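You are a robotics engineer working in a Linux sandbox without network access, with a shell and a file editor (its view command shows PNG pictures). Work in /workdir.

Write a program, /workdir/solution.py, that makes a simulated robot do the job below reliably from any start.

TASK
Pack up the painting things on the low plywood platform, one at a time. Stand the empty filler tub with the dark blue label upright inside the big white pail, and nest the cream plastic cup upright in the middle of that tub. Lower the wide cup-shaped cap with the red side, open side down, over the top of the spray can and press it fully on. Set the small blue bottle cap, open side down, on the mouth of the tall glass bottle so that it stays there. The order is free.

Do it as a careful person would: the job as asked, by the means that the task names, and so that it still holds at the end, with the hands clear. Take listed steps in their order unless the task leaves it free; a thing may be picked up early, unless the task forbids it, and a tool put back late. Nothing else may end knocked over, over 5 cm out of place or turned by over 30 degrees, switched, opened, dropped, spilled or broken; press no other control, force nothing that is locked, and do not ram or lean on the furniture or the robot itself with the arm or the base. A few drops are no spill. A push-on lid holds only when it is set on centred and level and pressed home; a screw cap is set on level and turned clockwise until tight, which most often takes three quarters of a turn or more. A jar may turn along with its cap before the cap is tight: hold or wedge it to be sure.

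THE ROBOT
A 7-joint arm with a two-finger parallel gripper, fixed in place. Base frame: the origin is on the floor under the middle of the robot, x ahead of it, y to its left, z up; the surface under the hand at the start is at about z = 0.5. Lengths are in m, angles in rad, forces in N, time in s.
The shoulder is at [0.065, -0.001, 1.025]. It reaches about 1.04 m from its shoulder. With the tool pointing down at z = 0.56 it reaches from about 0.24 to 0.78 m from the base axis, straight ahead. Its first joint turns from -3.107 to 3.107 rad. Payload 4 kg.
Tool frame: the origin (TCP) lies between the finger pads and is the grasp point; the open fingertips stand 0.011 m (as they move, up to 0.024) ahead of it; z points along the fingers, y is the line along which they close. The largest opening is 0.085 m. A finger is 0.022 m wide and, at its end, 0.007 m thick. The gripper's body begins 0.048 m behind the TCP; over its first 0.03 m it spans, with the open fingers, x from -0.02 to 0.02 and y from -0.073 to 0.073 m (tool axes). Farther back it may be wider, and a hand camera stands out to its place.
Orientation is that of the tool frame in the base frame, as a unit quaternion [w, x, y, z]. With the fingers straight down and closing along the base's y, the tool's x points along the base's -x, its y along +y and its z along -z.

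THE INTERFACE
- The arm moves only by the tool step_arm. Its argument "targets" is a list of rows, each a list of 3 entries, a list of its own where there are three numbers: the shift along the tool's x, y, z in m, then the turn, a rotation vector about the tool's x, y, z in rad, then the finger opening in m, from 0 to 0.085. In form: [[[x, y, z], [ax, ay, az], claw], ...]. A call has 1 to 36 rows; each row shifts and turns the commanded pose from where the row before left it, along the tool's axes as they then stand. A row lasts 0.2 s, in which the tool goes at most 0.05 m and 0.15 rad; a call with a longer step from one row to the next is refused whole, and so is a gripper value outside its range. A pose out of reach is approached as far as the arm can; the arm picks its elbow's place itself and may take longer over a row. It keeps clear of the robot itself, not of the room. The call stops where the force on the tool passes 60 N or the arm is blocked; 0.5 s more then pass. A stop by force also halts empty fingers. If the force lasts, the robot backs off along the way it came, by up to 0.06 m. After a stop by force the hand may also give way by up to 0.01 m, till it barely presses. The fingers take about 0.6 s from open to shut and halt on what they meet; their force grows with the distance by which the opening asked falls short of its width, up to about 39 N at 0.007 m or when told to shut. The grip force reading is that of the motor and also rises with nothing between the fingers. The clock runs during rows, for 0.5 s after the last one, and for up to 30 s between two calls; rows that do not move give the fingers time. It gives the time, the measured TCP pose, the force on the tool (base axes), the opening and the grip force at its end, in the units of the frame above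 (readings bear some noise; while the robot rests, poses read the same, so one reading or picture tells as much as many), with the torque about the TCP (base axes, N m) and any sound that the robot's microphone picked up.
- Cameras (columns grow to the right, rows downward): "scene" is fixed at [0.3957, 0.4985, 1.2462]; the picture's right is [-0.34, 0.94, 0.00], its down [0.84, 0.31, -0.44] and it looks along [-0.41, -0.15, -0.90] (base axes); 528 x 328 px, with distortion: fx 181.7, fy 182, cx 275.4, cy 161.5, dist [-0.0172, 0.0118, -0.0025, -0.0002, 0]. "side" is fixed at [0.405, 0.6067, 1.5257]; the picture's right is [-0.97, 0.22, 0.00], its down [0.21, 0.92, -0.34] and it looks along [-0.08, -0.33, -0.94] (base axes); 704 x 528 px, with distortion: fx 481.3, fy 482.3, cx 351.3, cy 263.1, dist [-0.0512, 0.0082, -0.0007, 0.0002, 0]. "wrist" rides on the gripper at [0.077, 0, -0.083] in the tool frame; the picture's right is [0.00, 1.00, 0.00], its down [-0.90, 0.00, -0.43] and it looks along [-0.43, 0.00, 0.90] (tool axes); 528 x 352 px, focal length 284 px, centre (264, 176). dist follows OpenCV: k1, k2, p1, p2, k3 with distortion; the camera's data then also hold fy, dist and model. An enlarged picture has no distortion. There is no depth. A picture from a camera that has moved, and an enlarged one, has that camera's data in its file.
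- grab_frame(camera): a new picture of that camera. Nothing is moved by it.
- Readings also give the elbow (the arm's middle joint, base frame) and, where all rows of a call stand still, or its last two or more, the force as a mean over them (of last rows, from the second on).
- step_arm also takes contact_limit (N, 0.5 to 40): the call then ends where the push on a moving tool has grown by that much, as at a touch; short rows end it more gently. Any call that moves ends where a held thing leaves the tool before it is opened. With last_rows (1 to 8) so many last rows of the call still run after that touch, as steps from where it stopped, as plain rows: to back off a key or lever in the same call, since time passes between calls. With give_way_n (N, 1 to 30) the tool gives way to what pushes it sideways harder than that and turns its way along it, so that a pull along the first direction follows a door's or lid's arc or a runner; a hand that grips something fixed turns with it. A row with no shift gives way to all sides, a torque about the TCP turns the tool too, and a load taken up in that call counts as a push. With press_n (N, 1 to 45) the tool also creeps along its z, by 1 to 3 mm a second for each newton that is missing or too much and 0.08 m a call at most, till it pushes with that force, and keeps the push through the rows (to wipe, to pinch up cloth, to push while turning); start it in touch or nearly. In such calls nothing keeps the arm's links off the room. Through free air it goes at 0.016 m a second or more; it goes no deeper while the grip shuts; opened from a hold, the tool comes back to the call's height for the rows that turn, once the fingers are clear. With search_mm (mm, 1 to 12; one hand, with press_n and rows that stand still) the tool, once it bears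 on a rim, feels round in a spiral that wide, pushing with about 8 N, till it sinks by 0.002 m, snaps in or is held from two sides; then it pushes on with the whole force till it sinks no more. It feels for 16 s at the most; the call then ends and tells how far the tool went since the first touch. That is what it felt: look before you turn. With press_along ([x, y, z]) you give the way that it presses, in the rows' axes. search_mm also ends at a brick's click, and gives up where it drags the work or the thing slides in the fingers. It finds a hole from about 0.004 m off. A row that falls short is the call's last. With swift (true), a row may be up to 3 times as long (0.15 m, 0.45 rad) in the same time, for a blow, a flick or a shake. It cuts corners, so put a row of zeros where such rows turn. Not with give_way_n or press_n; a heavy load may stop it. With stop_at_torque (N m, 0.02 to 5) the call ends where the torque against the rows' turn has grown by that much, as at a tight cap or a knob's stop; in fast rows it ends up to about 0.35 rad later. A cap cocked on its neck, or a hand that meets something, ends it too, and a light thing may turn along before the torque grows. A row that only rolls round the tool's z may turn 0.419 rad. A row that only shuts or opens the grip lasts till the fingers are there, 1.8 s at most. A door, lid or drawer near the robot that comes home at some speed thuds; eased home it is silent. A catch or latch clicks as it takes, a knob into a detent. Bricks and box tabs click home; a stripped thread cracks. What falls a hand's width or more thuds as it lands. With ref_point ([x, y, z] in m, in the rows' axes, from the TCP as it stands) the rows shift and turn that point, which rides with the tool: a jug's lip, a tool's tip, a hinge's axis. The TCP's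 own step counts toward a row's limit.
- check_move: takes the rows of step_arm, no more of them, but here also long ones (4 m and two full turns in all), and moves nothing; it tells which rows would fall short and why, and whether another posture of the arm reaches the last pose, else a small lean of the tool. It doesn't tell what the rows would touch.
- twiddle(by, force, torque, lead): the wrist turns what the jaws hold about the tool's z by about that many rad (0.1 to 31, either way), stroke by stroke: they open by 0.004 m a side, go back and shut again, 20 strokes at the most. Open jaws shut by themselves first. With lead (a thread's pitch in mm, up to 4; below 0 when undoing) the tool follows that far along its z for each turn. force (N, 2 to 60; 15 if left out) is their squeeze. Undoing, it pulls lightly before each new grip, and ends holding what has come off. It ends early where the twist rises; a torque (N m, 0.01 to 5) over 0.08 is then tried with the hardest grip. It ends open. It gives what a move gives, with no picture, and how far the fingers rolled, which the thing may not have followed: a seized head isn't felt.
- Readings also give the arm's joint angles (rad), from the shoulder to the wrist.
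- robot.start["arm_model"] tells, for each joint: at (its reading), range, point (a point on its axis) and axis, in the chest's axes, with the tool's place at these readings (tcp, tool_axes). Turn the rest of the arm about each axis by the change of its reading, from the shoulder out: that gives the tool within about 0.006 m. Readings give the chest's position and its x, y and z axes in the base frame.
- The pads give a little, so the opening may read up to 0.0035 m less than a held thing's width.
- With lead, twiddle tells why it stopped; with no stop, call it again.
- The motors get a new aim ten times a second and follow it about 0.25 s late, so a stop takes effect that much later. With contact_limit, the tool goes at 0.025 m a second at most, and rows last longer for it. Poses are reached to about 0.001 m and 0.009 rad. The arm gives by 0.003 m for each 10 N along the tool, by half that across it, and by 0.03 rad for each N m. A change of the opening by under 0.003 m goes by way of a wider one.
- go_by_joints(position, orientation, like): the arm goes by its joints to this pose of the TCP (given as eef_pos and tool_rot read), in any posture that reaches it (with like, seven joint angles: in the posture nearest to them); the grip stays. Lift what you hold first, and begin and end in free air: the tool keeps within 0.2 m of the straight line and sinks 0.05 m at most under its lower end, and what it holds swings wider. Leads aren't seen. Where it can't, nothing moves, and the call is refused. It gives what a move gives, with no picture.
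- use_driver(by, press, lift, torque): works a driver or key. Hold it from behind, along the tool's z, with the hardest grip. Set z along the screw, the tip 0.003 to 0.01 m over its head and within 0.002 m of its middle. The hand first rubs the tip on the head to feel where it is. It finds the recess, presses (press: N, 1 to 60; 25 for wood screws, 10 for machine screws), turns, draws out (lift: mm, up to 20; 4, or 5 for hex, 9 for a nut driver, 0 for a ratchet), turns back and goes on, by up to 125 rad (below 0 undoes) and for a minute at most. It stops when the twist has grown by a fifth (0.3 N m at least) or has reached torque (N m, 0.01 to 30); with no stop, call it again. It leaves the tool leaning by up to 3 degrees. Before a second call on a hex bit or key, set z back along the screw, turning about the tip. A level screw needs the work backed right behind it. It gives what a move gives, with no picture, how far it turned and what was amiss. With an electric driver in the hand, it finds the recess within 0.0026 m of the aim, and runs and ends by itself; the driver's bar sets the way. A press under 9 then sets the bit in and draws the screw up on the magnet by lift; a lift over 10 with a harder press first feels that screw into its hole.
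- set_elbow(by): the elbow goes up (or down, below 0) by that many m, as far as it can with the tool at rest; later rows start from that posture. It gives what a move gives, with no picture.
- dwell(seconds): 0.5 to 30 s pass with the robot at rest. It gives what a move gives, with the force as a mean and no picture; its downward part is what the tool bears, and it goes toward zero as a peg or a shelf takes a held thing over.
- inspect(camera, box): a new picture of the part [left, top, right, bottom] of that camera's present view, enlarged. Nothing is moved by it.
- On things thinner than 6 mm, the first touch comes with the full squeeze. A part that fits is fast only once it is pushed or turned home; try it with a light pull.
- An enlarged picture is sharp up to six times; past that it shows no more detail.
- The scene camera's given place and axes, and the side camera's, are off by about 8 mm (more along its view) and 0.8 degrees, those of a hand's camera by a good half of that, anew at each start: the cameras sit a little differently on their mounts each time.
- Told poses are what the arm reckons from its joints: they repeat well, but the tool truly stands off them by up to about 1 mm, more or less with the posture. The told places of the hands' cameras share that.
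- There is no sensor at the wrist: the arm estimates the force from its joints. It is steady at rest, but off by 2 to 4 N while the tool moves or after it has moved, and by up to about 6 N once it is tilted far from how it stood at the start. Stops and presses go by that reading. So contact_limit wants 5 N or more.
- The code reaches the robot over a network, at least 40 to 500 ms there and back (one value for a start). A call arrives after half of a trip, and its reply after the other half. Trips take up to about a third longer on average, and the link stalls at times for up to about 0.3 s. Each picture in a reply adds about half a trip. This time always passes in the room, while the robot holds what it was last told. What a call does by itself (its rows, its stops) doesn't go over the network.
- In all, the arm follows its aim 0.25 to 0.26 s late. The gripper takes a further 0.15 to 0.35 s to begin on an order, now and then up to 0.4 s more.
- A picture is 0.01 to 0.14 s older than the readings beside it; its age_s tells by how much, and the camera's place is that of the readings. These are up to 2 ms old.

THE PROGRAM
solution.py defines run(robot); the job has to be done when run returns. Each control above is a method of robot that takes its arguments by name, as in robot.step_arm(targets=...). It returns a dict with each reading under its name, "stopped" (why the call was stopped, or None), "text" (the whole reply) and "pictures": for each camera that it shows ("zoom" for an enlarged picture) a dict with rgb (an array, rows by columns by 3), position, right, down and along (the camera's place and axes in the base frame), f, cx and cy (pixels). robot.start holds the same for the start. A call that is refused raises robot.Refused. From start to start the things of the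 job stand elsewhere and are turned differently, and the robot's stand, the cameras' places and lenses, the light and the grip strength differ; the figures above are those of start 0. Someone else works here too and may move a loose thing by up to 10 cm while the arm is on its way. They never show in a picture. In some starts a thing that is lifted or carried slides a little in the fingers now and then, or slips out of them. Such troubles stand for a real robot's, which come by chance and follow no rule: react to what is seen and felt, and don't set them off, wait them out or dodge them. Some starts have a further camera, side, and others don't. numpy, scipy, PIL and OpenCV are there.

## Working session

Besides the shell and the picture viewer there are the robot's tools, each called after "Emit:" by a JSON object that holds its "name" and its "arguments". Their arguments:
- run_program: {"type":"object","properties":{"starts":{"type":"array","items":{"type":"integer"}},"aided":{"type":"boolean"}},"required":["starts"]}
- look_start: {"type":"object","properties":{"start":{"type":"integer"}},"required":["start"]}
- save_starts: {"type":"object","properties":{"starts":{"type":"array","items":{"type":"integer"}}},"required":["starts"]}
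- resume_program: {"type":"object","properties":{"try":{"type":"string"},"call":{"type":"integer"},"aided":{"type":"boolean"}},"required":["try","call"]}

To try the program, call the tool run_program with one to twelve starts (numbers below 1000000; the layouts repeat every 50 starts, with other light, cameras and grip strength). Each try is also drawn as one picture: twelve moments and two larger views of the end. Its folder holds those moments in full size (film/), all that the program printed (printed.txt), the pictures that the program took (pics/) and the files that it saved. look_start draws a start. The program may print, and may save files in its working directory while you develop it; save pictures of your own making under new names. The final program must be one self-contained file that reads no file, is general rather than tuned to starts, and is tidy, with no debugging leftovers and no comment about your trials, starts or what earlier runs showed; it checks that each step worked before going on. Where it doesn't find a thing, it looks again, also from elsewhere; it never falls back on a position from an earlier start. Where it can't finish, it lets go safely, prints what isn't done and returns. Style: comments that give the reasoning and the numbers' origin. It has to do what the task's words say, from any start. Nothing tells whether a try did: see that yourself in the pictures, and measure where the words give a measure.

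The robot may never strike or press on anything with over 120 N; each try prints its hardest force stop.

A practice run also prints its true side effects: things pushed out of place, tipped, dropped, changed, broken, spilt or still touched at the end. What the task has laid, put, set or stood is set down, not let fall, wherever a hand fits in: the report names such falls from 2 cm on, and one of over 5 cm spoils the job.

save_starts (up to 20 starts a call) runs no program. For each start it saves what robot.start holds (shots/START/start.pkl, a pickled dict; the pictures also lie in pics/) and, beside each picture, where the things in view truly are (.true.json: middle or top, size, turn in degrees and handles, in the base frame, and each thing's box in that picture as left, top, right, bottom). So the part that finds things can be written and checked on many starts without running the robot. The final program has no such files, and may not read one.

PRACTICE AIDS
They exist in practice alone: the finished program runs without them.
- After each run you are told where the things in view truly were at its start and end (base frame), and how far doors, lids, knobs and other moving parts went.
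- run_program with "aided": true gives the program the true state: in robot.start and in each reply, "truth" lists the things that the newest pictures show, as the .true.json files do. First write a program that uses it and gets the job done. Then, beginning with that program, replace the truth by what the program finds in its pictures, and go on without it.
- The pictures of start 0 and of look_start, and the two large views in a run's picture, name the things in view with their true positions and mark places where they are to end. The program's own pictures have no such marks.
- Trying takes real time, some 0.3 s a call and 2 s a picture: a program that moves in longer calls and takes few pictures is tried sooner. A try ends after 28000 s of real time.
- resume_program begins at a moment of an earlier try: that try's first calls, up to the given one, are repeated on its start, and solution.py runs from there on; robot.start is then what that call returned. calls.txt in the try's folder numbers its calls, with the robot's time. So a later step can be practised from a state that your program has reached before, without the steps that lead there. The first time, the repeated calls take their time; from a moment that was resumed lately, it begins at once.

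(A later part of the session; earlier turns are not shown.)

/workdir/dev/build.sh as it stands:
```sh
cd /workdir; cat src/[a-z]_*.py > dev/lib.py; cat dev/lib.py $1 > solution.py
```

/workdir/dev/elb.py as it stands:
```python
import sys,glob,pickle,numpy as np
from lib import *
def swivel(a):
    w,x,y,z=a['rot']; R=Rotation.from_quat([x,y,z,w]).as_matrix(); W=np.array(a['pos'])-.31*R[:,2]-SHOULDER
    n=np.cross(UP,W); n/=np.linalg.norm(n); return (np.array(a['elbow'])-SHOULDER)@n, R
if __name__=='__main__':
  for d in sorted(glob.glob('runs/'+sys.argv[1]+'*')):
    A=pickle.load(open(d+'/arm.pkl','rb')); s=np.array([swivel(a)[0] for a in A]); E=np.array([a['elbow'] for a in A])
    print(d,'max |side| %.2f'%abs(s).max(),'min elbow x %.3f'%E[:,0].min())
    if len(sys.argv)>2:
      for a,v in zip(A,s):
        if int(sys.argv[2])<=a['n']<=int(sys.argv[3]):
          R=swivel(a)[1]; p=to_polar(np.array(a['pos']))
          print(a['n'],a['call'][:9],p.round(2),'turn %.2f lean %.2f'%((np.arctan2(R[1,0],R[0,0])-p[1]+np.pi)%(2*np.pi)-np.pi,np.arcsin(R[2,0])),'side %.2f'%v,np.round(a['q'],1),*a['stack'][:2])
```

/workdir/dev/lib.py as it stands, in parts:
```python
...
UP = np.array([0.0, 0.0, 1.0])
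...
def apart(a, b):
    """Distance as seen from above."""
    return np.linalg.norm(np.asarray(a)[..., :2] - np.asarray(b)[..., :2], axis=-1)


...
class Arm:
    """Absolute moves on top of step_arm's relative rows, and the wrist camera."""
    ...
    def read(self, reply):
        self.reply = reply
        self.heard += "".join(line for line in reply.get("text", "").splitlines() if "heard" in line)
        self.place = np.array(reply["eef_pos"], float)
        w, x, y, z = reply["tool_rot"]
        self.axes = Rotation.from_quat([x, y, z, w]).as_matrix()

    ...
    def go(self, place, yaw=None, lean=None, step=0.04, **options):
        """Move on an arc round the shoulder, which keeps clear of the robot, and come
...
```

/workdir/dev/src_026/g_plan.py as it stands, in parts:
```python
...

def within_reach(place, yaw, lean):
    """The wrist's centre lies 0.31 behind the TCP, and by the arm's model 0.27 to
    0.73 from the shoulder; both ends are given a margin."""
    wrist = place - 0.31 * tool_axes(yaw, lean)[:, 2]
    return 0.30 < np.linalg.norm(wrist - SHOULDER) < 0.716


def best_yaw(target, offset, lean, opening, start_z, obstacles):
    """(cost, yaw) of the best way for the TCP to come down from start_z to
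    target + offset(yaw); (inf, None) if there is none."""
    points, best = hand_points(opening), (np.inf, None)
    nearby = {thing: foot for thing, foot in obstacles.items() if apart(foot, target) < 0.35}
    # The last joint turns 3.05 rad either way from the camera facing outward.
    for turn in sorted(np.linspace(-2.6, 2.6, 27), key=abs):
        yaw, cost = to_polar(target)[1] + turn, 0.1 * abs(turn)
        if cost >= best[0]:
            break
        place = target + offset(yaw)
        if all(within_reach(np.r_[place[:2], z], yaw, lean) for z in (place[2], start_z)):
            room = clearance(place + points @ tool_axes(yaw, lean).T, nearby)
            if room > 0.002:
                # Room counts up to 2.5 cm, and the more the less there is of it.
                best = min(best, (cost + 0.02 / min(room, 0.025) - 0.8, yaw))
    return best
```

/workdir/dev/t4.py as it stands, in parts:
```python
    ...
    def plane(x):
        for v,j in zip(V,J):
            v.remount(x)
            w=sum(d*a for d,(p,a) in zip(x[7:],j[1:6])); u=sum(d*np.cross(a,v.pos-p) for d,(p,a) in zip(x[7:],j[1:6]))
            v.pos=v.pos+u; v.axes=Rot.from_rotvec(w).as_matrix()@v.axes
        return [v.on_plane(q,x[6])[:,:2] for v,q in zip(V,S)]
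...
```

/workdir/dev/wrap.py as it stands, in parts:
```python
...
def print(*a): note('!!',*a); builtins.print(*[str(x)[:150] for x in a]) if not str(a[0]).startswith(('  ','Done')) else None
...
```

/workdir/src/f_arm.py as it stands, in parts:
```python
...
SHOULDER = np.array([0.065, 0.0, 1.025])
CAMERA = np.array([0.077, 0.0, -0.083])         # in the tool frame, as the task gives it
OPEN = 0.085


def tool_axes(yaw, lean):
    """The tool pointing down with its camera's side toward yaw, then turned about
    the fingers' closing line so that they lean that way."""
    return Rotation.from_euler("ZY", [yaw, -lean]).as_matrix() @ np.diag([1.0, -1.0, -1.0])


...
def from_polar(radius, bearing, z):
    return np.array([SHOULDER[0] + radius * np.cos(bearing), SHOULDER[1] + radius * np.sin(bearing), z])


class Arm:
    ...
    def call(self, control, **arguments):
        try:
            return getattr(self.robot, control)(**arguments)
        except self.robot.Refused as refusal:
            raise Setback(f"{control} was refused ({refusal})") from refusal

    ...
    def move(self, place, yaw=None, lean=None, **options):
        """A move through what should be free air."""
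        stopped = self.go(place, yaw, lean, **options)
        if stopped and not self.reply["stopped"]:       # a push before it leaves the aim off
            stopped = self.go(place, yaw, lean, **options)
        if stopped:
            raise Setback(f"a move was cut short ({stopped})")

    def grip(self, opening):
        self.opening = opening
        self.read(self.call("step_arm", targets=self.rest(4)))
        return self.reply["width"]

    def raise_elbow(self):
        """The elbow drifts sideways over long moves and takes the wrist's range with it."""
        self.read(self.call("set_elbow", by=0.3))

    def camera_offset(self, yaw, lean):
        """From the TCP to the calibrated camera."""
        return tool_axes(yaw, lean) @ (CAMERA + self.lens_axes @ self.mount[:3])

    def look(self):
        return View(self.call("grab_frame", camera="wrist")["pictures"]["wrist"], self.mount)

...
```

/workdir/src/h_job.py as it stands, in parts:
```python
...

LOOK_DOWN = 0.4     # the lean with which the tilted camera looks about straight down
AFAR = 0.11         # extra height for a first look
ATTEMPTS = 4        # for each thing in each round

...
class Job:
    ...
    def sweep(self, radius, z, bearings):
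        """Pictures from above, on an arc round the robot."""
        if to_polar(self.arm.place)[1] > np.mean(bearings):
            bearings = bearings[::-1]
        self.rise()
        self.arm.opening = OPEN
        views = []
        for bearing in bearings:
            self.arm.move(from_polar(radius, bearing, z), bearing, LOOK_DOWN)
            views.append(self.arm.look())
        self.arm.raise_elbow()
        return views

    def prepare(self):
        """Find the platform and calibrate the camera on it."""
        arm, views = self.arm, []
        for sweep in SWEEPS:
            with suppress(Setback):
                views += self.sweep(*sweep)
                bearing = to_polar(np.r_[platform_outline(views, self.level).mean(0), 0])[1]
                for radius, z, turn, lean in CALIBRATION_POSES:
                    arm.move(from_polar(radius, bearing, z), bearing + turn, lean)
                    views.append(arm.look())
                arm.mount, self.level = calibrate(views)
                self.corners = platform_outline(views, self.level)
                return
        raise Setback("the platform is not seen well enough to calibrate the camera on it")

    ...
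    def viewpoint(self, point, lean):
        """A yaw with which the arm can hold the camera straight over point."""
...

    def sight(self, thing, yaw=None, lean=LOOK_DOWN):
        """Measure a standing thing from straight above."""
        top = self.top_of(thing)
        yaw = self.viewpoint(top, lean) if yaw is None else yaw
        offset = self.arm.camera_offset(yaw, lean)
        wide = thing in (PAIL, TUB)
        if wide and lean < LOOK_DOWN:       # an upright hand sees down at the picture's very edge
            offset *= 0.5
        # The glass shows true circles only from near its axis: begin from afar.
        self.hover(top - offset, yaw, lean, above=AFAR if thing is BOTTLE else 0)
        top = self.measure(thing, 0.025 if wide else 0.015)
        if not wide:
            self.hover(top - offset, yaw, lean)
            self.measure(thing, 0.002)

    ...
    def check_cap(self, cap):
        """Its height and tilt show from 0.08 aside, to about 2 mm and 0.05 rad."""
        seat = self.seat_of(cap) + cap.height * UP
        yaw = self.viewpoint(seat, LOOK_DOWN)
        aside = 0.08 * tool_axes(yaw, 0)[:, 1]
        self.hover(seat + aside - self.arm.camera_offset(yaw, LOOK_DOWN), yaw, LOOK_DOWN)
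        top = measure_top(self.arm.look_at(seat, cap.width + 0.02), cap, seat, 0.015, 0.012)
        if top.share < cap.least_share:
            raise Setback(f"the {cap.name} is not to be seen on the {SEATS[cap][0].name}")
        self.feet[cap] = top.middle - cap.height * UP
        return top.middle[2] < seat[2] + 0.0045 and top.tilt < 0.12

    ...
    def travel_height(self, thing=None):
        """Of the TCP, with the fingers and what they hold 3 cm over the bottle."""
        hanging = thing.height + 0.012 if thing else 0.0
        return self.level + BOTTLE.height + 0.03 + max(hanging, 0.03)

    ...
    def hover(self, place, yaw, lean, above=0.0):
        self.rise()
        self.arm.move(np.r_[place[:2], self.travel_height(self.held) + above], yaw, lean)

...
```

```bash
cd /workdir && python3 dev/elb.py 044_start55 1 66; python3 dev/elb.py 044; python3 dev/elb.py 044_start72 1 300 | awk '{for(i=1;i<=NF;i++) if($i=="side" && ($(i+1)>0.14||$(i+1)<-0.14)) print}' | head -30
```

```text
runs/044_start55 max |side| 0.24 min elbow x -0.149
2 step_arm [0.45 1.4  1.12] turn 0.00 lean 0.41 side -0.00 [ 1.4  0.   0.   1.7 -0.   1.   0. ] sweep prepare
4 step_arm [0.45 0.93 1.12] turn -0.00 lean 0.40 side 0.00 [ 1.1  0.   0.2  1.7 -0.   1.   0. ] sweep prepare
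6 step_arm [0.45 0.47 1.12] turn 0.00 lean 0.40 side 0.00 [ 0.9  0.   0.4  1.7 -0.   1.   0. ] sweep prepare
8 step_arm [ 0.45 -0.    1.12] turn 0.00 lean 0.40 side 0.01 [ 0.6  0.   0.6  1.7 -0.   1.1  0.1] sweep prepare
10 set_elbow [ 0.45 -0.    1.12] turn -0.00 lean 0.40 side 0.01 [ 0.6  0.   0.6  1.7 -0.   1.1  0.1] raise_elbow sweep
11 step_arm [0.53 0.62 0.92] turn -0.00 lean 0.80 side -0.05 [ 0.3  0.4 -0.4  2.2 -0.4 -0.3  0.5] prepare <module>
13 step_arm [0.58 0.62 0.86] turn -1.50 lean 0.00 side 0.17 [ 1.1  1.   1.2  1.3 -0.9  1.4 -0.9] prepare <module>
15 step_arm [0.62 0.62 0.86] turn -0.00 lean 0.00 side 0.12 [ 1.   1.   0.9  1.1 -0.7  1.4  0.4] prepare <module>
17 step_arm [0.58 0.62 0.86] turn 1.50 lean 0.00 side 0.09 [ 0.9  0.9  0.6  1.3 -0.5  1.2  1.8] prepare <module>
19 step_arm [0.52 0.62 0.86] turn 2.60 lean -0.00 side 0.05 [ 0.8  0.7  0.3  1.5 -0.3  1.   2.8] prepare <module>
21 step_arm [ 0.45 -0.    1.12] turn -0.00 lean 0.40 side 0.03 [ 1.2  0.1  1.3  1.7 -0.1  1.1  0.1] sweep survey
23 step_arm [0.45 0.47 1.12] turn -0.00 lean 0.40 side 0.02 [ 1.4  0.   1.   1.7 -0.1  1.   0.1] sweep survey
25 step_arm [0.45 0.93 1.12] turn -0.00 lean 0.40 side 0.01 [ 1.6  0.   0.7  1.7 -0.1  1.   0.1] sweep survey
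27 step_arm [0.45 1.4  1.12] turn -0.01 lean 0.40 side 0.01 [ 1.8  0.   0.4  1.7 -0.   1.   0. ] sweep survey
29 set_elbow [0.45 1.4  1.12] turn -0.01 lean 0.40 side 0.01 [ 1.8  0.   0.4  1.7 -0.   1.   0. ] raise_elbow sweep
30 step_arm [0.64 0.35 0.82] turn 0.00 lean -0.00 side 0.06 [ 0.5  1.   0.5  1.  -0.5  1.2  0.2] hover pick
31 set_elbow [0.64 0.35 0.82] turn 0.00 lean 0.00 side 0.05 [ 0.5  1.   0.4  1.  -0.4  1.2  0.2] raise_elbow pick
32 step_arm [0.64 0.35 0.82] turn 0.00 lean 0.00 side 0.05 [ 0.5  1.   0.4  1.  -0.4  1.2  0.2] grip pick
34 step_arm [0.64 0.36 0.82] turn -0.00 lean 0.00 side 0.05 [ 0.5  1.   0.4  1.  -0.4  1.2  0.2] hover pick
35 step_arm [0.64 0.35 0.68] turn -0.00 lean 0.00 side 0.05 [ 0.5  1.2  0.3  1.  -0.4  1.   0.2] pick fetch
37 step_arm [0.64 0.35 0.66] turn -0.00 lean 0.00 side 0.05 [ 0.5  1.2  0.3  1.  -0.4  0.9  0.2] pick fetch
38 step_arm [0.64 0.35 0.64] turn -0.00 lean 0.00 side 0.05 [ 0.5  1.3  0.3  1.  -0.4  0.9  0.2] pick fetch
39 step_arm [0.64 0.35 0.64] turn -0.00 lean 0.00 side 0.05 [ 0.5  1.3  0.3  1.  -0.4  0.9  0.2] grip pick
41 step_arm [0.64 0.35 0.67] turn -0.00 lean 0.00 side 0.05 [ 0.5  1.2  0.3  1.  -0.4  0.9  0.2] pick fetch
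43 step_arm [0.64 0.35 0.93] turn -0.00 lean 0.00 side 0.04 [ 0.5  0.9  0.4  0.8 -0.3  1.5  0.1] rise hover
44 step_arm [0.4  1.26 0.93] turn 0.00 lean -0.00 side 0.01 [ 1.4  0.4  0.1  1.8 -0.1  1.   0.1] hover sight
46 step_arm [0.44 1.27 0.93] turn -0.01 lean -0.00 side 0.02 [ 1.4  0.4  0.2  1.7 -0.1  1.   0.1] hover line_up
48 step_arm [0.44 1.26 0.84] turn -0.00 lean -0.00 side 0.02 [ 1.3  0.6  0.1  1.8 -0.1  0.8  0.1] carry line_up
50 step_arm [0.44 1.26 0.64] turn -0.00 lean -0.00 side 0.01 [ 1.3  1.   0.1  1.9 -0.2  0.3  0.2] carry stand_tub
51 step_arm [0.44 1.26 0.64] turn -0.00 lean -0.00 side 0.01 [ 1.3  1.   0.1  1.9 -0.2  0.3  0.2] grip let_go
52 step_arm [0.44 1.26 0.68] turn -0.00 lean -0.00 side 0.01 [ 1.3  0.9  0.1  1.9 -0.2  0.3  0.2] let_go _let
53 step_arm [0.44 1.26 0.82] turn -0.00 lean -0.00 side 0.02 [ 1.3  0.6  0.1  1.9 -0.1  0.7  0.1] rise hover
54 step_arm [0.4  1.31 0.82] turn -0.44 lean 0.40 side 0.19 [ 2.2  0.7  1.1  2.4 -1.6  0.4  1. ] hover sight
57 step_arm [0.45 1.4  1.12] turn -0.00 lean 0.40 side 0.24 [ 2.5  0.7  2.   1.7 -0.9  1.5  0.9] sweep survey
59 step_arm [0.45 0.93 1.12] turn -0.00 lean 0.40 side 0.23 [ 2.1  0.7  2.   1.7 -0.9  1.5  0.9] sweep survey
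61 step_arm [0.45 0.47 1.12] turn -0.00 lean 0.40 side 0.22 [ 1.6  0.6  2.   1.7 -0.8  1.4  0.8] sweep survey
63 step_arm [ 0.45 -0.    1.12] turn 0.01 lean 0.40 side 0.20 [ 1.2  0.5  1.9  1.7 -0.8  1.4  0.7] sweep survey
65 set_elbow [ 0.45 -0.    1.12] turn 0.00 lean 0.40 side 0.08 [ 1.3  0.2  1.6  1.7 -0.3  1.1  0.3] raise_elbow sweep
66 step_arm [0.61 0.01 0.82] turn 0.00 lean -0.00 side 0.13 [ 0.4  1.1  0.9  1.1 -0.8  1.3  0.5] hover pick
runs/044_start55 max |side| 0.24 min elbow x -0.149
runs/044_start72 max |side| 0.24 min elbow x -0.150
54 step_arm [0.38 1.32 0.81] turn -0.66 lean 0.40 side 0.18 [ 2.3  0.7  1.1  2.4 -1.4  0.3  0.6] hover sight
57 step_arm [0.45 1.4  1.12] turn -0.00 lean 0.40 side 0.24 [ 2.5  0.7  2.   1.7 -0.9  1.5  0.9] sweep survey
59 step_arm [0.45 0.93 1.12] turn 0.00 lean 0.40 side 0.23 [ 2.   0.7  2.   1.7 -0.9  1.5  0.9] sweep survey
61 step_arm [0.45 0.47 1.12] turn 0.00 lean 0.40 side 0.22 [ 1.6  0.6  2.   1.7 -0.8  1.4  0.8] sweep survey
63 step_arm [ 0.45 -0.    1.12] turn 0.00 lean 0.40 side 0.20 [ 1.2  0.5  1.9  1.7 -0.8  1.4  0.7] sweep survey
105 step_arm [0.39 1.32 0.81] turn -0.65 lean 0.40 side 0.18 [ 2.3  0.7  1.   2.4 -1.4  0.3  0.5] hover sight
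108 step_arm [0.45 1.4  1.12] turn -0.00 lean 0.40 side 0.24 [ 2.5  0.7  2.   1.7 -0.9  1.5  0.9] sweep survey
110 step_arm [0.45 0.93 1.12] turn -0.00 lean 0.40 side 0.23 [ 2.   0.7  2.   1.7 -0.9  1.5  0.9] sweep survey
112 step_arm [0.45 0.47 1.12] turn 0.00 lean 0.40 side 0.22 [ 1.6  0.6  2.   1.7 -0.9  1.4  0.8] sweep survey
114 step_arm [0.45 0.   1.12] turn -0.00 lean 0.40 side 0.20 [ 1.2  0.6  1.9  1.7 -0.8  1.4  0.7] sweep survey
198 step_arm [0.38 1.32 0.81] turn -0.65 lean 0.41 side 0.18 [ 2.3  0.7  1.1  2.4 -1.4  0.3  0.6] hover sight
201 step_arm [0.39 1.32 0.81] turn -0.65 lean 0.41 side 0.18 [ 2.3  0.7  1.1  2.4 -1.4  0.3  0.5] hover sight
204 step_arm [0.55 0.81 0.82] turn 0.16 lean 0.40 side 0.18 [ 1.4  0.8  1.   1.9 -1.4  0.7  1.4] hover check_cap
206 step_arm [0.53 0.49 0.81] turn 0.16 lean 0.40 side 0.19 [ 1.1  0.9  1.   2.  -1.5  0.8  1.4] hover check_cap
```

```bash
cd /workdir && python3 - <<'EOF'
import cv2,numpy as np,json
a=cv2.imread('start0/pics/000_scene.png'); b=cv2.imread('start0/pics/000_side.png'); print(a.shape,b.shape)
a=cv2.resize(a,None,fx=2,fy=2,interpolation=cv2.INTER_CUBIC)
h=max(a.shape[0],b.shape[0]); o=np.zeros((h,a.shape[1]+b.shape[1],3),np.uint8); o[:a.shape[0],:a.shape[1]]=a; o[:b.shape[0],a.shape[1]:]=b
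cv2.imwrite('v/a.png',o)
print(open('start0/pics/000_scene.json').read()[:600])
EOF
```

```text
(328, 528, 3) (528, 704, 3)
{"position": [0.3957, 0.4985, 1.2462], "right": [-0.3431, 0.9393, 0.0], "down": [0.8449, 0.3086, -0.437], "along": [-0.4105, -0.1499, -0.8995], "f": 181.7, "cx": 275.4, "cy": 161.5, "fy": 182.0, "dist": [-0.0172, 0.0118, -0.0025, -0.0002, 0], "model": "radial", "age_s": 0.111}
```

View /workdir/v/a.png

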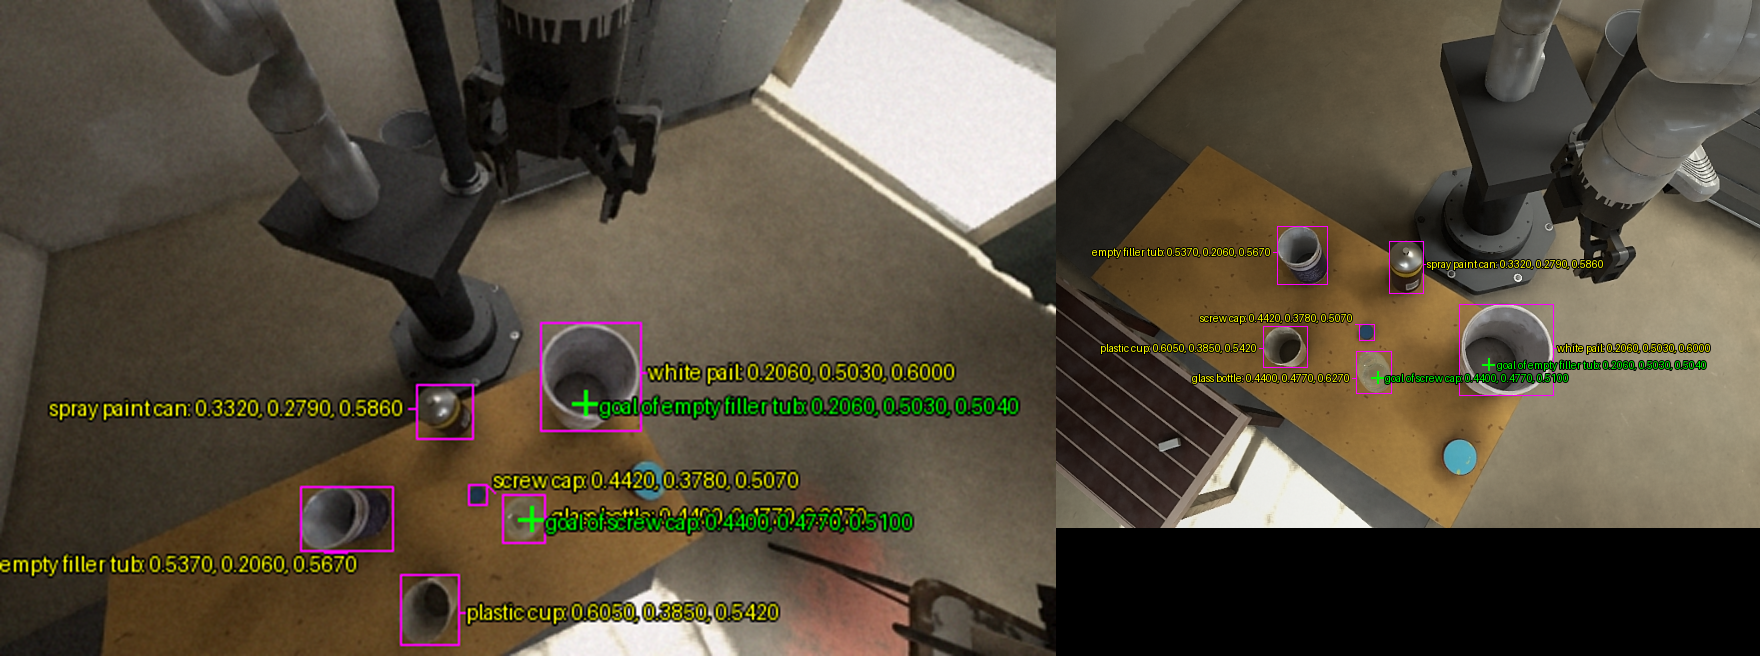

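```bash
cd /workdir && python3 - <<'EOF'
p='src/f_arm.py'; s=open(p).read()
s=s.replace('''OPEN = 0.085
''','''WRIST = 0.31                                    # its centre behind the TCP, by the arm's model
OPEN = 0.085
''')
old=s[s.index("    def raise_elbow(self):"):s.index("    def camera_offset(")]
new='''    def raise_elbow(self):
        """The elbow drifts sideways as the hand turns. That uses up the wrist's range and
        brings the upper arm toward the mast on the stand, 0.15 from the arm's plane."""
        wrist = self.place - WRIST * self.axes[:, 2] - SHOULDER
        aside = np.cross(wrist, self.reply["elbow"] - SHOULDER)[2] / np.hypot(*wrist[:2])
        if abs(aside) > 0.06:
            self.read(self.call("set_elbow", by=0.3))

'''
s=s.replace(old,new); open(p,'w').write(s)

p='src/g_plan.py'; s=open(p).read()
old=s[s.index("def within_reach("):s.index("def best_yaw(")]
new='''def within_reach(place, yaw, lean):
    """By the arm's model the wrist's centre gets 0.27 to 0.73 from the shoulder; both
    ends are given a margin."""
    wrist = place - WRIST * tool_axes(yaw, lean)[:, 2]
    return 0.30 < np.linalg.norm(wrist - SHOULDER) < 0.716


'''
s=s.replace(old,new); open(p,'w').write(s)

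p='src/h_job.py'; s=open(p).read()
s=s.replace('''LOOK_DOWN = 0.4     # the lean with which the tilted camera looks about straight down
''','''LOOK_DOWN = 0.4     # the lean with which the tilted camera looks about straight down
PEER = 0.15         # lean enough to see what is under it; more, low down, swings the elbow out
''')
s=s.replace('''            self.arm.move(from_polar(radius, bearing, z), bearing, LOOK_DOWN)
            views.append(self.arm.look())
        self.arm.raise_elbow()
''','''            self.arm.travel(from_polar(radius, bearing, z), bearing, LOOK_DOWN)
            views.append(self.arm.look())
''')
s=s.replace("arm.move(from_polar(radius, bearing, z), bearing + turn, lean)","arm.travel(from_polar(radius, bearing, z), bearing + turn, lean)")
s=s.replace("def sight(self, thing, yaw=None, lean=LOOK_DOWN):","def sight(self, thing, yaw=None, lean=PEER):")
s=s.replace("if wide and lean < LOOK_DOWN:       # an","if wide and lean < PEER:        # an")
s=s.replace('''        yaw = self.viewpoint(seat, LOOK_DOWN)''','''        yaw = self.viewpoint(seat, PEER)''')
s=s.replace("self.arm.camera_offset(yaw, LOOK_DOWN), yaw, LOOK_DOWN)","self.arm.camera_offset(yaw, PEER), yaw, PEER)")
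s=s.replace("        self.arm.move(np.r_[place[:2], self.travel_height(self.held) + above], yaw, lean)","        self.arm.travel(np.r_[place[:2], self.travel_height(self.held) + above], yaw, lean)")
s=s.replace("        arm.raise_elbow()\n","")
open(p,'w').write(s)

p='src/f_arm.py'; s=open(p).read()
old=s[s.index("    def raise_elbow(self):"):s.index("    def camera_offset(")]
s=s.replace(old,'')
s=s.replace("    def grip(self, opening):",'''    def travel(self, place, yaw, lean):
        """A move high over the things. The elbow drifts sideways as the hand turns, which
        uses up the wrist's range and nears the mast on the stand, so it is put back up."""
        self.move(place, yaw, lean)
        wrist = self.place - WRIST * self.axes[:, 2] - SHOULDER
        aside = np.cross(wrist, self.reply["elbow"] - SHOULDER)[2] / np.hypot(*wrist[:2])
        if abs(aside) > 0.06:       # less is under 5 mm of height, which set_elbow leaves
            self.read(self.call("set_elbow", by=0.3))

    def grip(self, opening):''')
open(p,'w').write(s)

p='dev/elb.py'; s=open(p).read()
s=s.replace("""'min elbow x %.3f'%E[:,0].min())""","""'min elbow x %.3f'%E[:,0].min(),'mast %.3f at'%M.min(),A[M.argmin()]['n'],A[M.argmin()]['stack'][:2],'elbow calls',sum(a['call']=='set_elbow' for a in A))""")
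s=s.replace("    print(d,'max","    M=np.array([apart(SHOULDER+np.linspace(0,1,30)[:,None]*(e-SHOULDER),np.array([-.067,.152,0])).min() for e in E])\n    print(d,'max")
open(p,'w').write(s)
EOF
grep -n "raise_elbow\|LOOK_DOWN\|PEER" src/*.py; sh dev/build.sh dev/wrap.py; python3 dev/elb.py 044
```

```text
src/h_job.py:31:LOOK_DOWN = 0.4     # the lean with which the tilted camera looks about straight down
src/h_job.py:32:PEER = 0.15         # lean enough to see what is under it; more, low down, swings the elbow out
src/h_job.py:77:            self.arm.travel(from_polar(radius, bearing, z), bearing, LOOK_DOWN)
src/h_job.py:142:    def sight(self, thing, yaw=None, lean=PEER):
src/h_job.py:148:        if wide and lean < PEER:        # an upright hand sees down at the picture's very edge
src/h_job.py:210:        yaw = self.viewpoint(seat, PEER)
src/h_job.py:212:        self.hover(seat + aside - self.arm.camera_offset(yaw, PEER), yaw, PEER)
runs/044_start55 max |side| 0.24 min elbow x -0.149 mast 0.018 at 54 ['hover', 'sight'] elbow calls 9
runs/044_start72 max |side| 0.24 min elbow x -0.150 mast 0.001 at 198 ['hover', 'sight'] elbow calls 9
```

Emit:
{"name": "run_program", "arguments": {"starts": [55,72,75,78,79,53,51,56], "aided": true}}

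```text
start 55: the program ran to its end; ended at 383 s after 200 calls; force stops 0; side effects: none; picture: runs/045_start55/film.png
truly, at the start (base frame, m): screw cap middle [0.561, 0.188, 0.507], turned -45.0 degrees; glass bottle middle [0.408, 0.275, 0.627], turned 51.0 degrees; spray paint can middle [0.58, 0.329, 0.586], turned 85.0 degrees; empty filler tub middle [0.662, 0.22, 0.567], turned 171.0 degrees; plastic cup middle [0.675, 0.003, 0.542], turned -179.0 degrees; white pail middle [0.197, 0.415, 0.6], turned 154.0 degrees; spray can cap middle [0.434, 0.471, 0.525], turned -45.0 degrees
truly, at the end (base frame, m): screw cap middle [0.408, 0.275, 0.751], turned -28.0 degrees; glass bottle middle [0.408, 0.275, 0.627], turned 51.0 degrees; spray paint can middle [0.581, 0.329, 0.586], turned 85.0 degrees; empty filler tub middle [0.199, 0.415, 0.571], turned -133.0 degrees; plastic cup middle [0.198, 0.416, 0.552], turned -108.0 degrees; spray can cap middle [0.581, 0.329, 0.669], turned -65.0 degrees

start 72: the program ran to its end; ended at 494 s after 217 calls; force stops 0; side effects: none; picture: runs/045_start72/film.png
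truly, at the start (base frame, m): screw cap middle [0.435, 0.315, 0.507], turned -45.0 degrees; glass bottle middle [0.397, 0.481, 0.627], turned -14.0 degrees; spray paint can middle [0.517, 0.343, 0.586], turned -165.0 degrees; empty filler tub middle [0.376, 0.187, 0.567], turned 153.0 degrees; white pot top [0.189, 0.393, 0.504], turned 142.0 degrees; plastic cup middle [0.704, 0.157, 0.542], turned -149.0 degrees
truly, at the end (base frame, m): screw cap middle [0.397, 0.481, 0.751], turned -52.0 degrees; glass bottle middle [0.397, 0.481, 0.627], turned -14.0 degrees; spray paint can middle [0.517, 0.343, 0.586], turned -165.0 degrees; empty filler tub middle [0.189, 0.391, 0.571], turned -168.0 degrees; plastic cup middle [0.19, 0.39, 0.552], turned -91.0 degrees; spray can cap middle [0.517, 0.343, 0.669], turned -76.0 degrees; white pail middle [0.189, 0.393, 0.6], turned 142.0 degrees
Setback with the tub: the tub is not where it was.

start 75: the program ran to its end; ended at 414 s after 203 calls; force stops 0; side effects: none; picture: runs/045_start75/film.png
truly, at the start (base frame, m): screw cap middle [0.565, 0.296, 0.507], turned -45.0 degrees; glass bottle middle [0.535, 0.392, 0.627], turned -116.0 degrees; spray paint can middle [0.339, 0.208, 0.586], turned -106.0 degrees; empty filler tub middle [0.605, -0.016, 0.567], turned -162.0 degrees; white pot top [0.218, 0.473, 0.504], turned -131.0 degrees; plastic cup middle [0.706, 0.217, 0.542], turned -34.0 degrees; white pail middle [0.218, 0.473, 0.6], turned -131.0 degrees
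truly, at the end (base frame, m): screw cap middle [0.535, 0.392, 0.751], turned 23.0 degrees; glass bottle middle [0.535, 0.392, 0.627], turned -116.0 degrees; spray paint can middle [0.338, 0.212, 0.586], turned -104.0 degrees; empty filler tub middle [0.22, 0.472, 0.571], turned -83.0 degrees; plastic cup middle [0.22, 0.471, 0.552], turned 20.0 degrees; spray can cap middle [0.338, 0.212, 0.669], turned -64.0 degrees; white pail middle [0.218, 0.473, 0.6], turned -131.0 degrees

start 78: the program ran to its end; ended at 382 s after 207 calls; force stops 0; side effects: none; picture: runs/045_start78/film.png
truly, at the start (base frame, m): screw cap middle [0.518, 0.302, 0.507], turned -45.0 degrees; glass bottle middle [0.452, 0.403, 0.627], turned 51.0 degrees; spray paint can middle [0.587, 0.344, 0.586], turned -114.0 degrees; empty filler tub middle [0.667, 0.104, 0.567], turned 107.0 degrees; white pot top [0.251, 0.425, 0.504], turned 107.0 degrees; plastic cup middle [0.501, 0.129, 0.542], turned -31.0 degrees
truly, at the end (base frame, m): screw cap middle [0.452, 0.403, 0.751], turned -79.0 degrees; glass bottle middle [0.452, 0.403, 0.627], turned 51.0 degrees; spray paint can middle [0.587, 0.344, 0.586], turned -113.0 degrees; empty filler tub middle [0.25, 0.428, 0.571], turned 173.0 degrees; white pot top [0.25, 0.425, 0.504], turned 107.0 degrees; plastic cup middle [0.251, 0.429, 0.551], turned 18.0 degrees; spray can cap middle [0.587, 0.344, 0.669], turned -71.0 degrees; white pail middle [0.25, 0.425, 0.6], turned 107.0 degrees

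start 79: the program ran to its end; ended at 422 s after 225 calls; force stops 0; side effects: none; picture: runs/045_start79/film.png
truly, at the start (base frame, m): screw cap middle [0.47, 0.202, 0.507], turned -45.0 degrees; glass bottle middle [0.466, 0.291, 0.627], turned -140.0 degrees; spray paint can middle [0.271, 0.32, 0.586], turned 88.0 degrees; empty filler tub middle [0.518, 0.111, 0.567], turned -164.0 degrees; white pot top [0.115, 0.507, 0.504], turned 41.0 degrees; plastic cup middle [0.58, 0.252, 0.542], turned -11.0 degrees
truly, at the end (base frame, m): screw cap middle [0.466, 0.291, 0.751], turned 13.0 degrees; glass bottle middle [0.466, 0.291, 0.627], turned -140.0 degrees; spray paint can middle [0.242, 0.335, 0.586], turned 90.0 degrees; empty filler tub middle [0.112, 0.51, 0.571], turned -81.0 degrees; white pot top [0.114, 0.507, 0.504], turned 41.0 degrees; plastic cup middle [0.112, 0.51, 0.552], turned 48.0 degrees; spray can cap middle [0.242, 0.335, 0.669], turned -45.0 degrees; white pail middle [0.114, 0.507, 0.6], turned 41.0 degrees
Setback with the spray can's cap: the spray can's cap is not to be seen on the spray can.

start 53: the program ran to its end; ended at 460 s after 233 calls; force stops 0; side effects: none; picture: runs/045_start53/film.png
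truly, at the start (base frame, m): screw cap middle [0.588, 0.248, 0.507], turned -45.0 degrees; glass bottle middle [0.547, 0.433, 0.627], turned 30.0 degrees; spray paint can middle [0.498, 0.211, 0.586], turned -125.0 degrees; empty filler tub middle [0.662, 0.095, 0.567], turned -169.0 degrees; white pot top [0.248, 0.509, 0.504], turned -88.0 degrees; plastic cup middle [0.712, 0.281, 0.542], turned 148.0 degrees
truly, at the end (base frame, m): screw cap middle [0.547, 0.433, 0.751], turned 18.0 degrees; glass bottle middle [0.547, 0.433, 0.627], turned 30.0 degrees; spray paint can middle [0.498, 0.211, 0.586], turned -125.0 degrees; empty filler tub middle [0.249, 0.507, 0.571], turned -110.0 degrees; white pot top [0.248, 0.509, 0.504], turned -88.0 degrees; plastic cup middle [0.249, 0.507, 0.552], turned -161.0 degrees; spray can cap middle [0.498, 0.211, 0.669], turned -61.0 degrees
Setback with the cup: the cup is not where it was.

start 51: the program ran to its end; ended at 444 s after 219 calls; force stops 0; side effects: none; picture: runs/045_start51/film.png
truly, at the start (base frame, m): screw cap middle [0.579, 0.24, 0.507], turned -45.0 degrees; glass bottle middle [0.597, 0.458, 0.627], turned -179.0 degrees; spray paint can middle [0.414, 0.27, 0.586], turned -30.0 degrees; empty filler tub middle [0.681, 0.049, 0.567], turned -44.0 degrees; white pot top [0.281, 0.536, 0.504], turned 133.0 degrees; plastic cup middle [0.682, 0.335, 0.542], turned -113.0 degrees
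truly, at the end (base frame, m): screw cap middle [0.597, 0.458, 0.751], turned -30.0 degrees; glass bottle middle [0.597, 0.458, 0.627], turned -179.0 degrees; spray paint can middle [0.413, 0.27, 0.586], turned -30.0 degrees; empty filler tub middle [0.283, 0.535, 0.571], turned 29.0 degrees; white pot top [0.281, 0.536, 0.504], turned 133.0 degrees; plastic cup middle [0.284, 0.536, 0.552], turned -74.0 degrees; spray can cap middle [0.413, 0.27, 0.669], turned -49.0 degrees; white pail middle [0.281, 0.536, 0.6], turned 133.0 degrees

start 56: the program ran to its end; ended at 485 s after 240 calls; force stops 0; side effects: none; picture: runs/045_start56/film.png
truly, at the start (base frame, m): screw cap middle [0.677, 0.215, 0.507], turned -45.0 degrees; glass bottle middle [0.646, 0.344, 0.627], turned 129.0 degrees; spray paint can middle [0.551, 0.144, 0.586], turned 60.0 degrees; empty filler tub middle [0.738, 0.269, 0.567], turned 32.0 degrees; white pot top [0.297, 0.489, 0.504], turned 180.0 degrees; plastic cup middle [0.822, 0.058, 0.542], turned 42.0 degrees
truly, at the end (base frame, m): screw cap middle [0.646, 0.344, 0.751], turned -52.0 degrees; glass bottle middle [0.646, 0.344, 0.627], turned 129.0 degrees; spray paint can middle [0.551, 0.144, 0.586], turned 60.0 degrees; empty filler tub middle [0.298, 0.49, 0.571], turned 77.0 degrees; white pot top [0.297, 0.489, 0.504], turned 180.0 degrees; plastic cup middle [0.3, 0.491, 0.552], turned 102.0 degrees; spray can cap middle [0.551, 0.144, 0.669], turned -81.0 degrees
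```

```bash
cd /workdir && python3 dev/elb.py 045; sed -n '/pick spray/,$p' runs/045_start79/trace.txt | head -24 | cut -c1-200; grep MOVED runs/045_start79/trace.txt | grep -v tub
```

```text
runs/045_start51 max |side| 0.13 min elbow x 0.072 mast 0.180 at 100 ['travel', 'hover'] elbow calls 3
runs/045_start53 max |side| 0.10 min elbow x 0.074 mast 0.184 at 224 ['travel', 'hover'] elbow calls 2
runs/045_start55 max |side| 0.17 min elbow x 0.068 mast 0.172 at 87 ['carry', 'nest_cup'] elbow calls 3
runs/045_start56 max |side| 0.10 min elbow x 0.071 mast 0.184 at 132 ['carry', 'nest_cup'] elbow calls 5
runs/045_start72 max |side| 0.13 min elbow x 0.077 mast 0.178 at 117 ['carry', 'nest_cup'] elbow calls 2
runs/045_start75 max |side| 0.17 min elbow x 0.068 mast 0.177 at 89 ['carry', 'nest_cup'] elbow calls 5
runs/045_start78 max |side| 0.08 min elbow x 0.074 mast 0.185 at 99 ['grip', 'let_go'] elbow calls 2
runs/045_start79 max |side| 0.13 min elbow x 0.074 mast 0.158 at 219 ['travel', 'hover'] elbow calls 4
> pick spray can's cap 1.051 0.0 0.0 call 162 t 308.9
  #30 spray can's cap d[-1.4 -0.6  0. ] tilt 0.0 sh 1.00 true err [-1.3 -0.2  0.5] tilt 0 w 0.0848 0.0
  #31 spray can's cap d[-0.1 -0.   0. ] tilt 0.0 sh 0.98 true err [-1.4 -0.2  0.5] tilt 0 w 0.0848 0.1
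  #32 spray can's cap* d[-0.7  0.9  0.1] tilt 0.7 sh 0.97 true err [-0.8 -0.3  0.6] tilt 0 w 0.0652 34.8
  #33 spray can's cap* d[-0.1 -0.5  0.3] tilt 0.8 sh 0.98 true err [-0.8  0.2  1.3] tilt 0 w 0.0652 35.0
> seat spray can's cap call 174 t 336.0
  #34 spray can d[0.2 1.4 0. ] tilt 0.0 sh 0.89 true err [-0.6  0.1  0.5] tilt 0 w 0.0652 35.1
  #35 spray can d[ 0.2 -0.4  0. ] tilt 0.0 sh 0.92 true err [-0.5 -0.3  0.5] tilt 0 w 0.0652 35.0
  #36 spray can's cap* d[ 0.6  1.  -1.2] tilt 3.1 sh 0.97 true err [-0.9  0.3  1.4] tilt 2 w 0.0652 35.3
  #37 spray can's cap* d[ 0.   0.2 -0.1] tilt 0.3 sh 0.97 true err [-1.   0.4  1.1] tilt 1 w 0.0652 34.8
  #38 spray can's cap* d[ 0.1 -0.3 -0.1] tilt 0.3 sh 0.99 true err [-0.8  0.2  0.8] tilt 1 w 0.0652 34.9
  call 188 step_arm stopped:  ['heard: snap'] [0.2707, 0.3185, 0.6886] [-1.8, -1.8, 9.2] 0.0652 t 359.8
> let_go call 189 t 361.2
  MOVED spray paint can [0.268, 0.323, 0.586] [0.256, 0.329, 0.588] 5 call 191
  MOVED spray paint can [0.256, 0.329, 0.588] [0.242, 0.335, 0.586] 0 call 192
  MOVED spray can cap [0.263, 0.326, 0.671] [0.242, 0.335, 0.669] 0 call 192
  left spray can's cap ([0.242, 0.335, 0.669], 0)
> confirm spray can's cap call 192 t 366.9
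  #39 spray can's cap* d[-15.8   0.6   6.4] tilt 26.1 sh 0.40 true err [17.5 -4.7  9.4] tilt 0 w 0.0851 0.0
!! Setback with the spray can's cap: the spray can's cap is not to be seen on the spray can.
> survey call 195 t 370.7
  survey 4 ["spray can's cap MISSING", 'spray can MISSING']
  survey 5 ["spray can's cap MISSING"]
> confirm spray can's cap call 213 t 398.9
  MOVED spray paint can [0.268, 0.323, 0.586] [0.256, 0.329, 0.588] 5 call 191
  MOVED spray paint can [0.256, 0.329, 0.588] [0.242, 0.335, 0.586] 0 call 192
  MOVED spray can cap [0.263, 0.326, 0.671] [0.242, 0.335, 0.669] 0 call 192
```

```bash
cd /workdir && cat > dev/probe.py <<'EOF'

def show(tag,arm):
    r=arm.reply; T={t['name']:t for t in r.get('truth') or []}
    print(tag,r['eef_pos'],r['wrist_force'],r['wrist_torque'],r['width'],r['grasp_force'],[(n[-3:],t['centre'],t['tilt']) for n,t in T.items() if 'spray' in n])
def run(robot):
    arm=Arm(robot); arm.opening=0; show('s',arm)
    arm.grip(0); show('rest',arm)
    for o in (.06,.063,.066,.069,.072,.076,.085):
        arm.grip(o); show(o,arm)
EOF
sh dev/build.sh dev/probe.py; sed -n '183,193p' runs/045_start79/calls.txt
```

```text
183 352.2 s inspect
184 354.0 s step_arm
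185 354.1 s inspect
186 357.1 s step_arm
187 358.4 s step_arm
188 359.8 s step_arm
189 361.2 s step_arm
190 363.0 s step_arm
191 364.8 s step_arm
192 366.9 s step_arm
193 368.8 s step_arm
```

Emit:
{"name": "resume_program", "arguments": {"try": "045_start79", "call": 189, "aided": true}}

```text
start 79: the program ran to its end; ended at 375 s after 9 calls; force stops 0; side effects: none; picture: runs/046_start79/film.png
truly, at the start (base frame, m): screw cap middle [0.47, 0.202, 0.507], turned -45.0 degrees; glass bottle middle [0.466, 0.291, 0.627], turned -140.0 degrees; spray paint can middle [0.271, 0.32, 0.586], turned 88.0 degrees; empty filler tub middle [0.518, 0.111, 0.567], turned -164.0 degrees; white pot top [0.115, 0.507, 0.504], turned 41.0 degrees; plastic cup middle [0.58, 0.252, 0.542], turned -11.0 degrees
truly, at the end (base frame, m): screw cap middle [0.466, 0.291, 0.751], turned 13.0 degrees; glass bottle middle [0.466, 0.291, 0.627], turned -140.0 degrees; spray paint can middle [0.272, 0.32, 0.586], turned 89.0 degrees; empty filler tub middle [0.112, 0.51, 0.571], turned -81.0 degrees; white pot top [0.114, 0.507, 0.504], turned 41.0 degrees; plastic cup middle [0.112, 0.51, 0.552], turned 48.0 degrees; spray can cap middle [0.272, 0.32, 0.669], turned -46.0 degrees; white pail middle [0.114, 0.507, 0.6], turned 41.0 degrees
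s [0.2709, 0.3173, 0.6887] [-1.3, -0.3, -3.2] [0.09, -0.16, 0.03] 0.0652 34.8 [('can', [0.272, 0.32, 0.586], 0), ('cap', [0.272, 0.319, 0.669], 0)]
rest [0.2709, 0.3173, 0.6887] [-1.4, -0.2, -3.5] [0.02, -0.19, 0.07] 0.0652 35.0 [('can', [0.272, 0.32, 0.586], 0), ('cap', [0.272, 0.319, 0.669], 0)]
0.06 [0.2709, 0.3173, 0.6886] [-1.6, -0.5, -3.7] [-0.01, -0.37, -0.06] 0.0652 18.1 [('can', [0.272, 0.319, 0.586], 0), ('cap', [0.272, 0.319, 0.669], 0)]
0.063 [0.2711, 0.3175, 0.6894] [-1.8, -0.3, -0.3] [0.04, -0.54, -0.36] 0.0652 4.3 [('can', [0.272, 0.319, 0.587], 0), ('cap', [0.272, 0.319, 0.67], 0)]
0.066 [0.2713, 0.3181, 0.6893] [-1.9, -0.8, -1.9] [0.19, -0.38, 0.0] 0.0664 0.1 [('can', [0.272, 0.32, 0.586], 0), ('cap', [0.272, 0.32, 0.669], 0)]
0.069 [0.2713, 0.3181, 0.6894] [-1.5, -0.9, -1.7] [0.08, -0.38, 0.01] 0.0697 0.0 [('can', [0.272, 0.32, 0.586], 0), ('cap', [0.272, 0.32, 0.669], 0)]
0.072 [0.2712, 0.3181, 0.6894] [-1.1, -1.1, -1.7] [0.11, -0.3, 0.01] 0.0725 0.0 [('can', [0.272, 0.32, 0.586], 0), ('cap', [0.272, 0.32, 0.669], 0)]
0.076 [0.2712, 0.3181, 0.6894] [-1.0, -1.2, -2.0] [0.09, -0.3, 0.04] 0.0764 0.0 [('can', [0.272, 0.32, 0.586], 0), ('cap', [0.272, 0.32, 0.669], 0)]
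0.085 [0.2713, 0.3181, 0.6894] [-0.9, -1.4, -1.8] [0.1, -0.33, -0.03] 0.0851 0.0 [('can', [0.272, 0.32, 0.586], 0), ('cap', [0.272, 0.32, 0.669], 0)]
```

```bash
cd /workdir && cat > dev/probe.py <<'EOF'

def show(tag,arm):
    r=arm.reply; T={t['name']:t for t in r.get('truth') or []}
    print(tag,r['eef_pos'],r['wrist_force'],r['width'],r['grasp_force'],[(n[-3:],t['centre'],t['tilt']) for n,t in T.items() if 'spray' in n])
def run(robot):
    arm=Arm(robot); arm.opening=0; show('s',arm)
    arm.grip(.085); show('open',arm)
    r=robot.grab_frame(camera='wrist'); r=robot.inspect(camera='scene',box=[130,130,330,254])
    arm.grip(.085); show('open',arm)
    for i in range(3):
        arm.go(arm.place+.01*UP); show('up',arm)
EOF
sh dev/build.sh dev/probe.py
```

```text
(no output)
```

Emit:
{"name": "resume_program", "arguments": {"try": "045_start79", "call": 190, "aided": true}}

```text
start 79: the program ran to its end; ended at 370 s after 8 calls; force stops 0; side effects: none; picture: runs/047_start79/film.png
truly, at the start (base frame, m): screw cap middle [0.47, 0.202, 0.507], turned -45.0 degrees; glass bottle middle [0.466, 0.291, 0.627], turned -140.0 degrees; spray paint can middle [0.271, 0.32, 0.586], turned 88.0 degrees; empty filler tub middle [0.518, 0.111, 0.567], turned -164.0 degrees; white pot top [0.115, 0.507, 0.504], turned 41.0 degrees; plastic cup middle [0.58, 0.252, 0.542], turned -11.0 degrees
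truly, at the end (base frame, m): screw cap middle [0.466, 0.291, 0.751], turned 13.0 degrees; glass bottle middle [0.466, 0.291, 0.627], turned -140.0 degrees; spray paint can middle [0.236, 0.338, 0.586], turned 91.0 degrees; empty filler tub middle [0.112, 0.51, 0.571], turned -81.0 degrees; white pot top [0.114, 0.507, 0.504], turned 41.0 degrees; plastic cup middle [0.112, 0.51, 0.552], turned 48.0 degrees; spray can cap middle [0.236, 0.338, 0.669], turned -44.0 degrees; white pail middle [0.114, 0.507, 0.6], turned 41.0 degrees
s [0.2709, 0.3178, 0.6892] [-1.6, 0.5, 0.2] 0.0708 0.2 [('can', [0.268, 0.323, 0.586], 1), ('cap', [0.27, 0.322, 0.67], 1)]
open [0.2711, 0.318, 0.6886] [-2.4, 0.4, -1.4] 0.0851 0.1 [('can', [0.256, 0.329, 0.588], 6), ('cap', [0.263, 0.326, 0.671], 6)]
open [0.2711, 0.318, 0.6886] [-2.4, 0.6, -1.3] 0.0851 0.0 [('can', [0.256, 0.329, 0.588], 6), ('cap', [0.263, 0.326, 0.671], 6)]
up [0.2711, 0.3175, 0.6997] [-1.6, -1.0, -1.5] 0.0851 0.0 [('can', [0.251, 0.33, 0.589], 8), ('cap', [0.261, 0.325, 0.672], 8)]
up [0.2711, 0.3175, 0.7099] [-1.0, -0.9, -2.0] 0.0851 0.0 [('can', [0.236, 0.338, 0.586], 0), ('cap', [0.236, 0.338, 0.669], 0)]
up [0.2708, 0.3176, 0.7191] [-0.1, -2.4, -0.6] 0.0851 0.0 [('can', [0.236, 0.338, 0.586], 0), ('cap', [0.236, 0.338, 0.669], 0)]
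```

```bash
cd /workdir && ls runs/047_start79/pics; python3 - <<'EOF'
import cv2,glob,numpy as np
f=sorted(glob.glob('runs/047_start79/pics/*.png'))[-2:]
im=[cv2.resize(cv2.imread(x),(792,528),interpolation=cv2.INTER_CUBIC) for x in f]
cv2.imwrite('v/a.png',np.hstack(im))
EOF
```

```text
227_wrist.json
227_wrist.png
229_wrist.json
229_wrist.png
230_zoom.json
230_zoom.png
```

View /workdir/v/a.png

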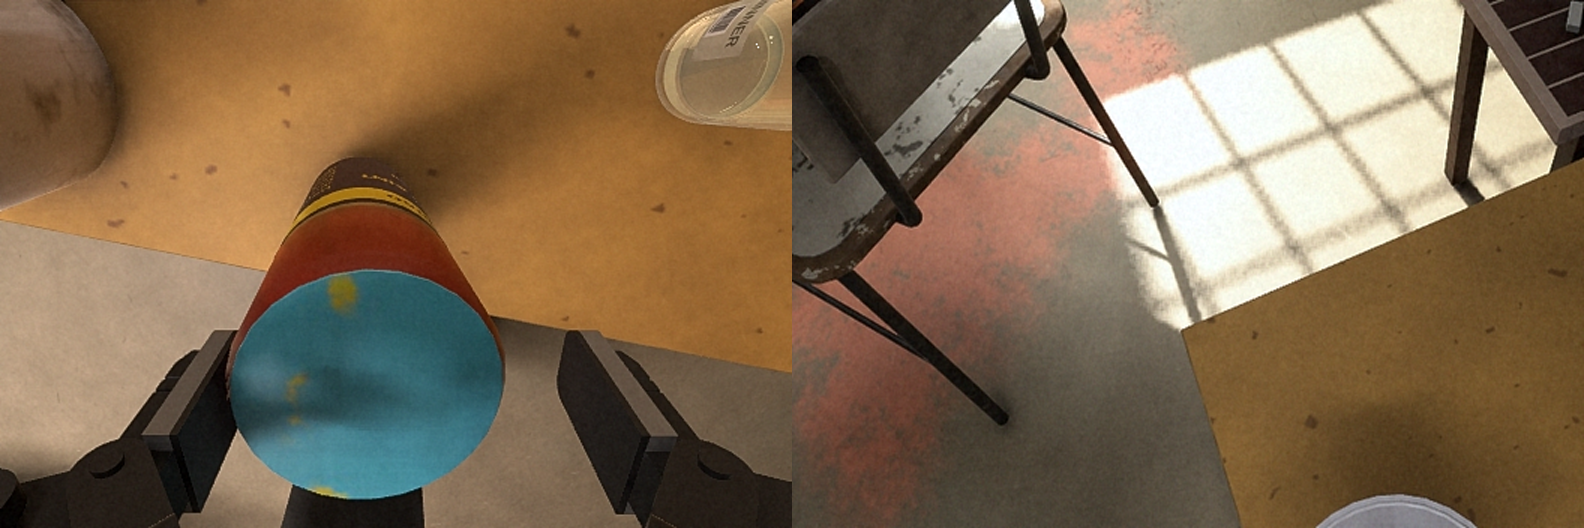

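```bash
cd /workdir && cat > dev/probe.py <<'EOF'

def show(tag,arm):
    r=arm.reply; T={t['name']:t for t in r.get('truth') or []}
    print(tag,r['eef_pos'][2],r['wrist_force'][2],r['width'],r['grasp_force'],[(t['centre'],t['tilt']) for n,t in T.items() if 'spray paint' in n])
def run(robot):
    arm=Arm(robot); arm.opening=0; show('s',arm)
    for seq in ([.07],[.07],[.07],[.085],[.085],[.06,.07],[.06,.07],[.062,.07],[.062,.07],[.062,.066],[.062,.066]):
        for o in seq: arm.grip(o)
        if seq[-1]<.085: arm.grip(.085)
        show(seq,arm)
        arm.grip(0); arm.grip(0)
    show('end',arm); arm.grip(.085)
EOF
sh dev/build.sh dev/probe.py
```

```text
(no output)
```

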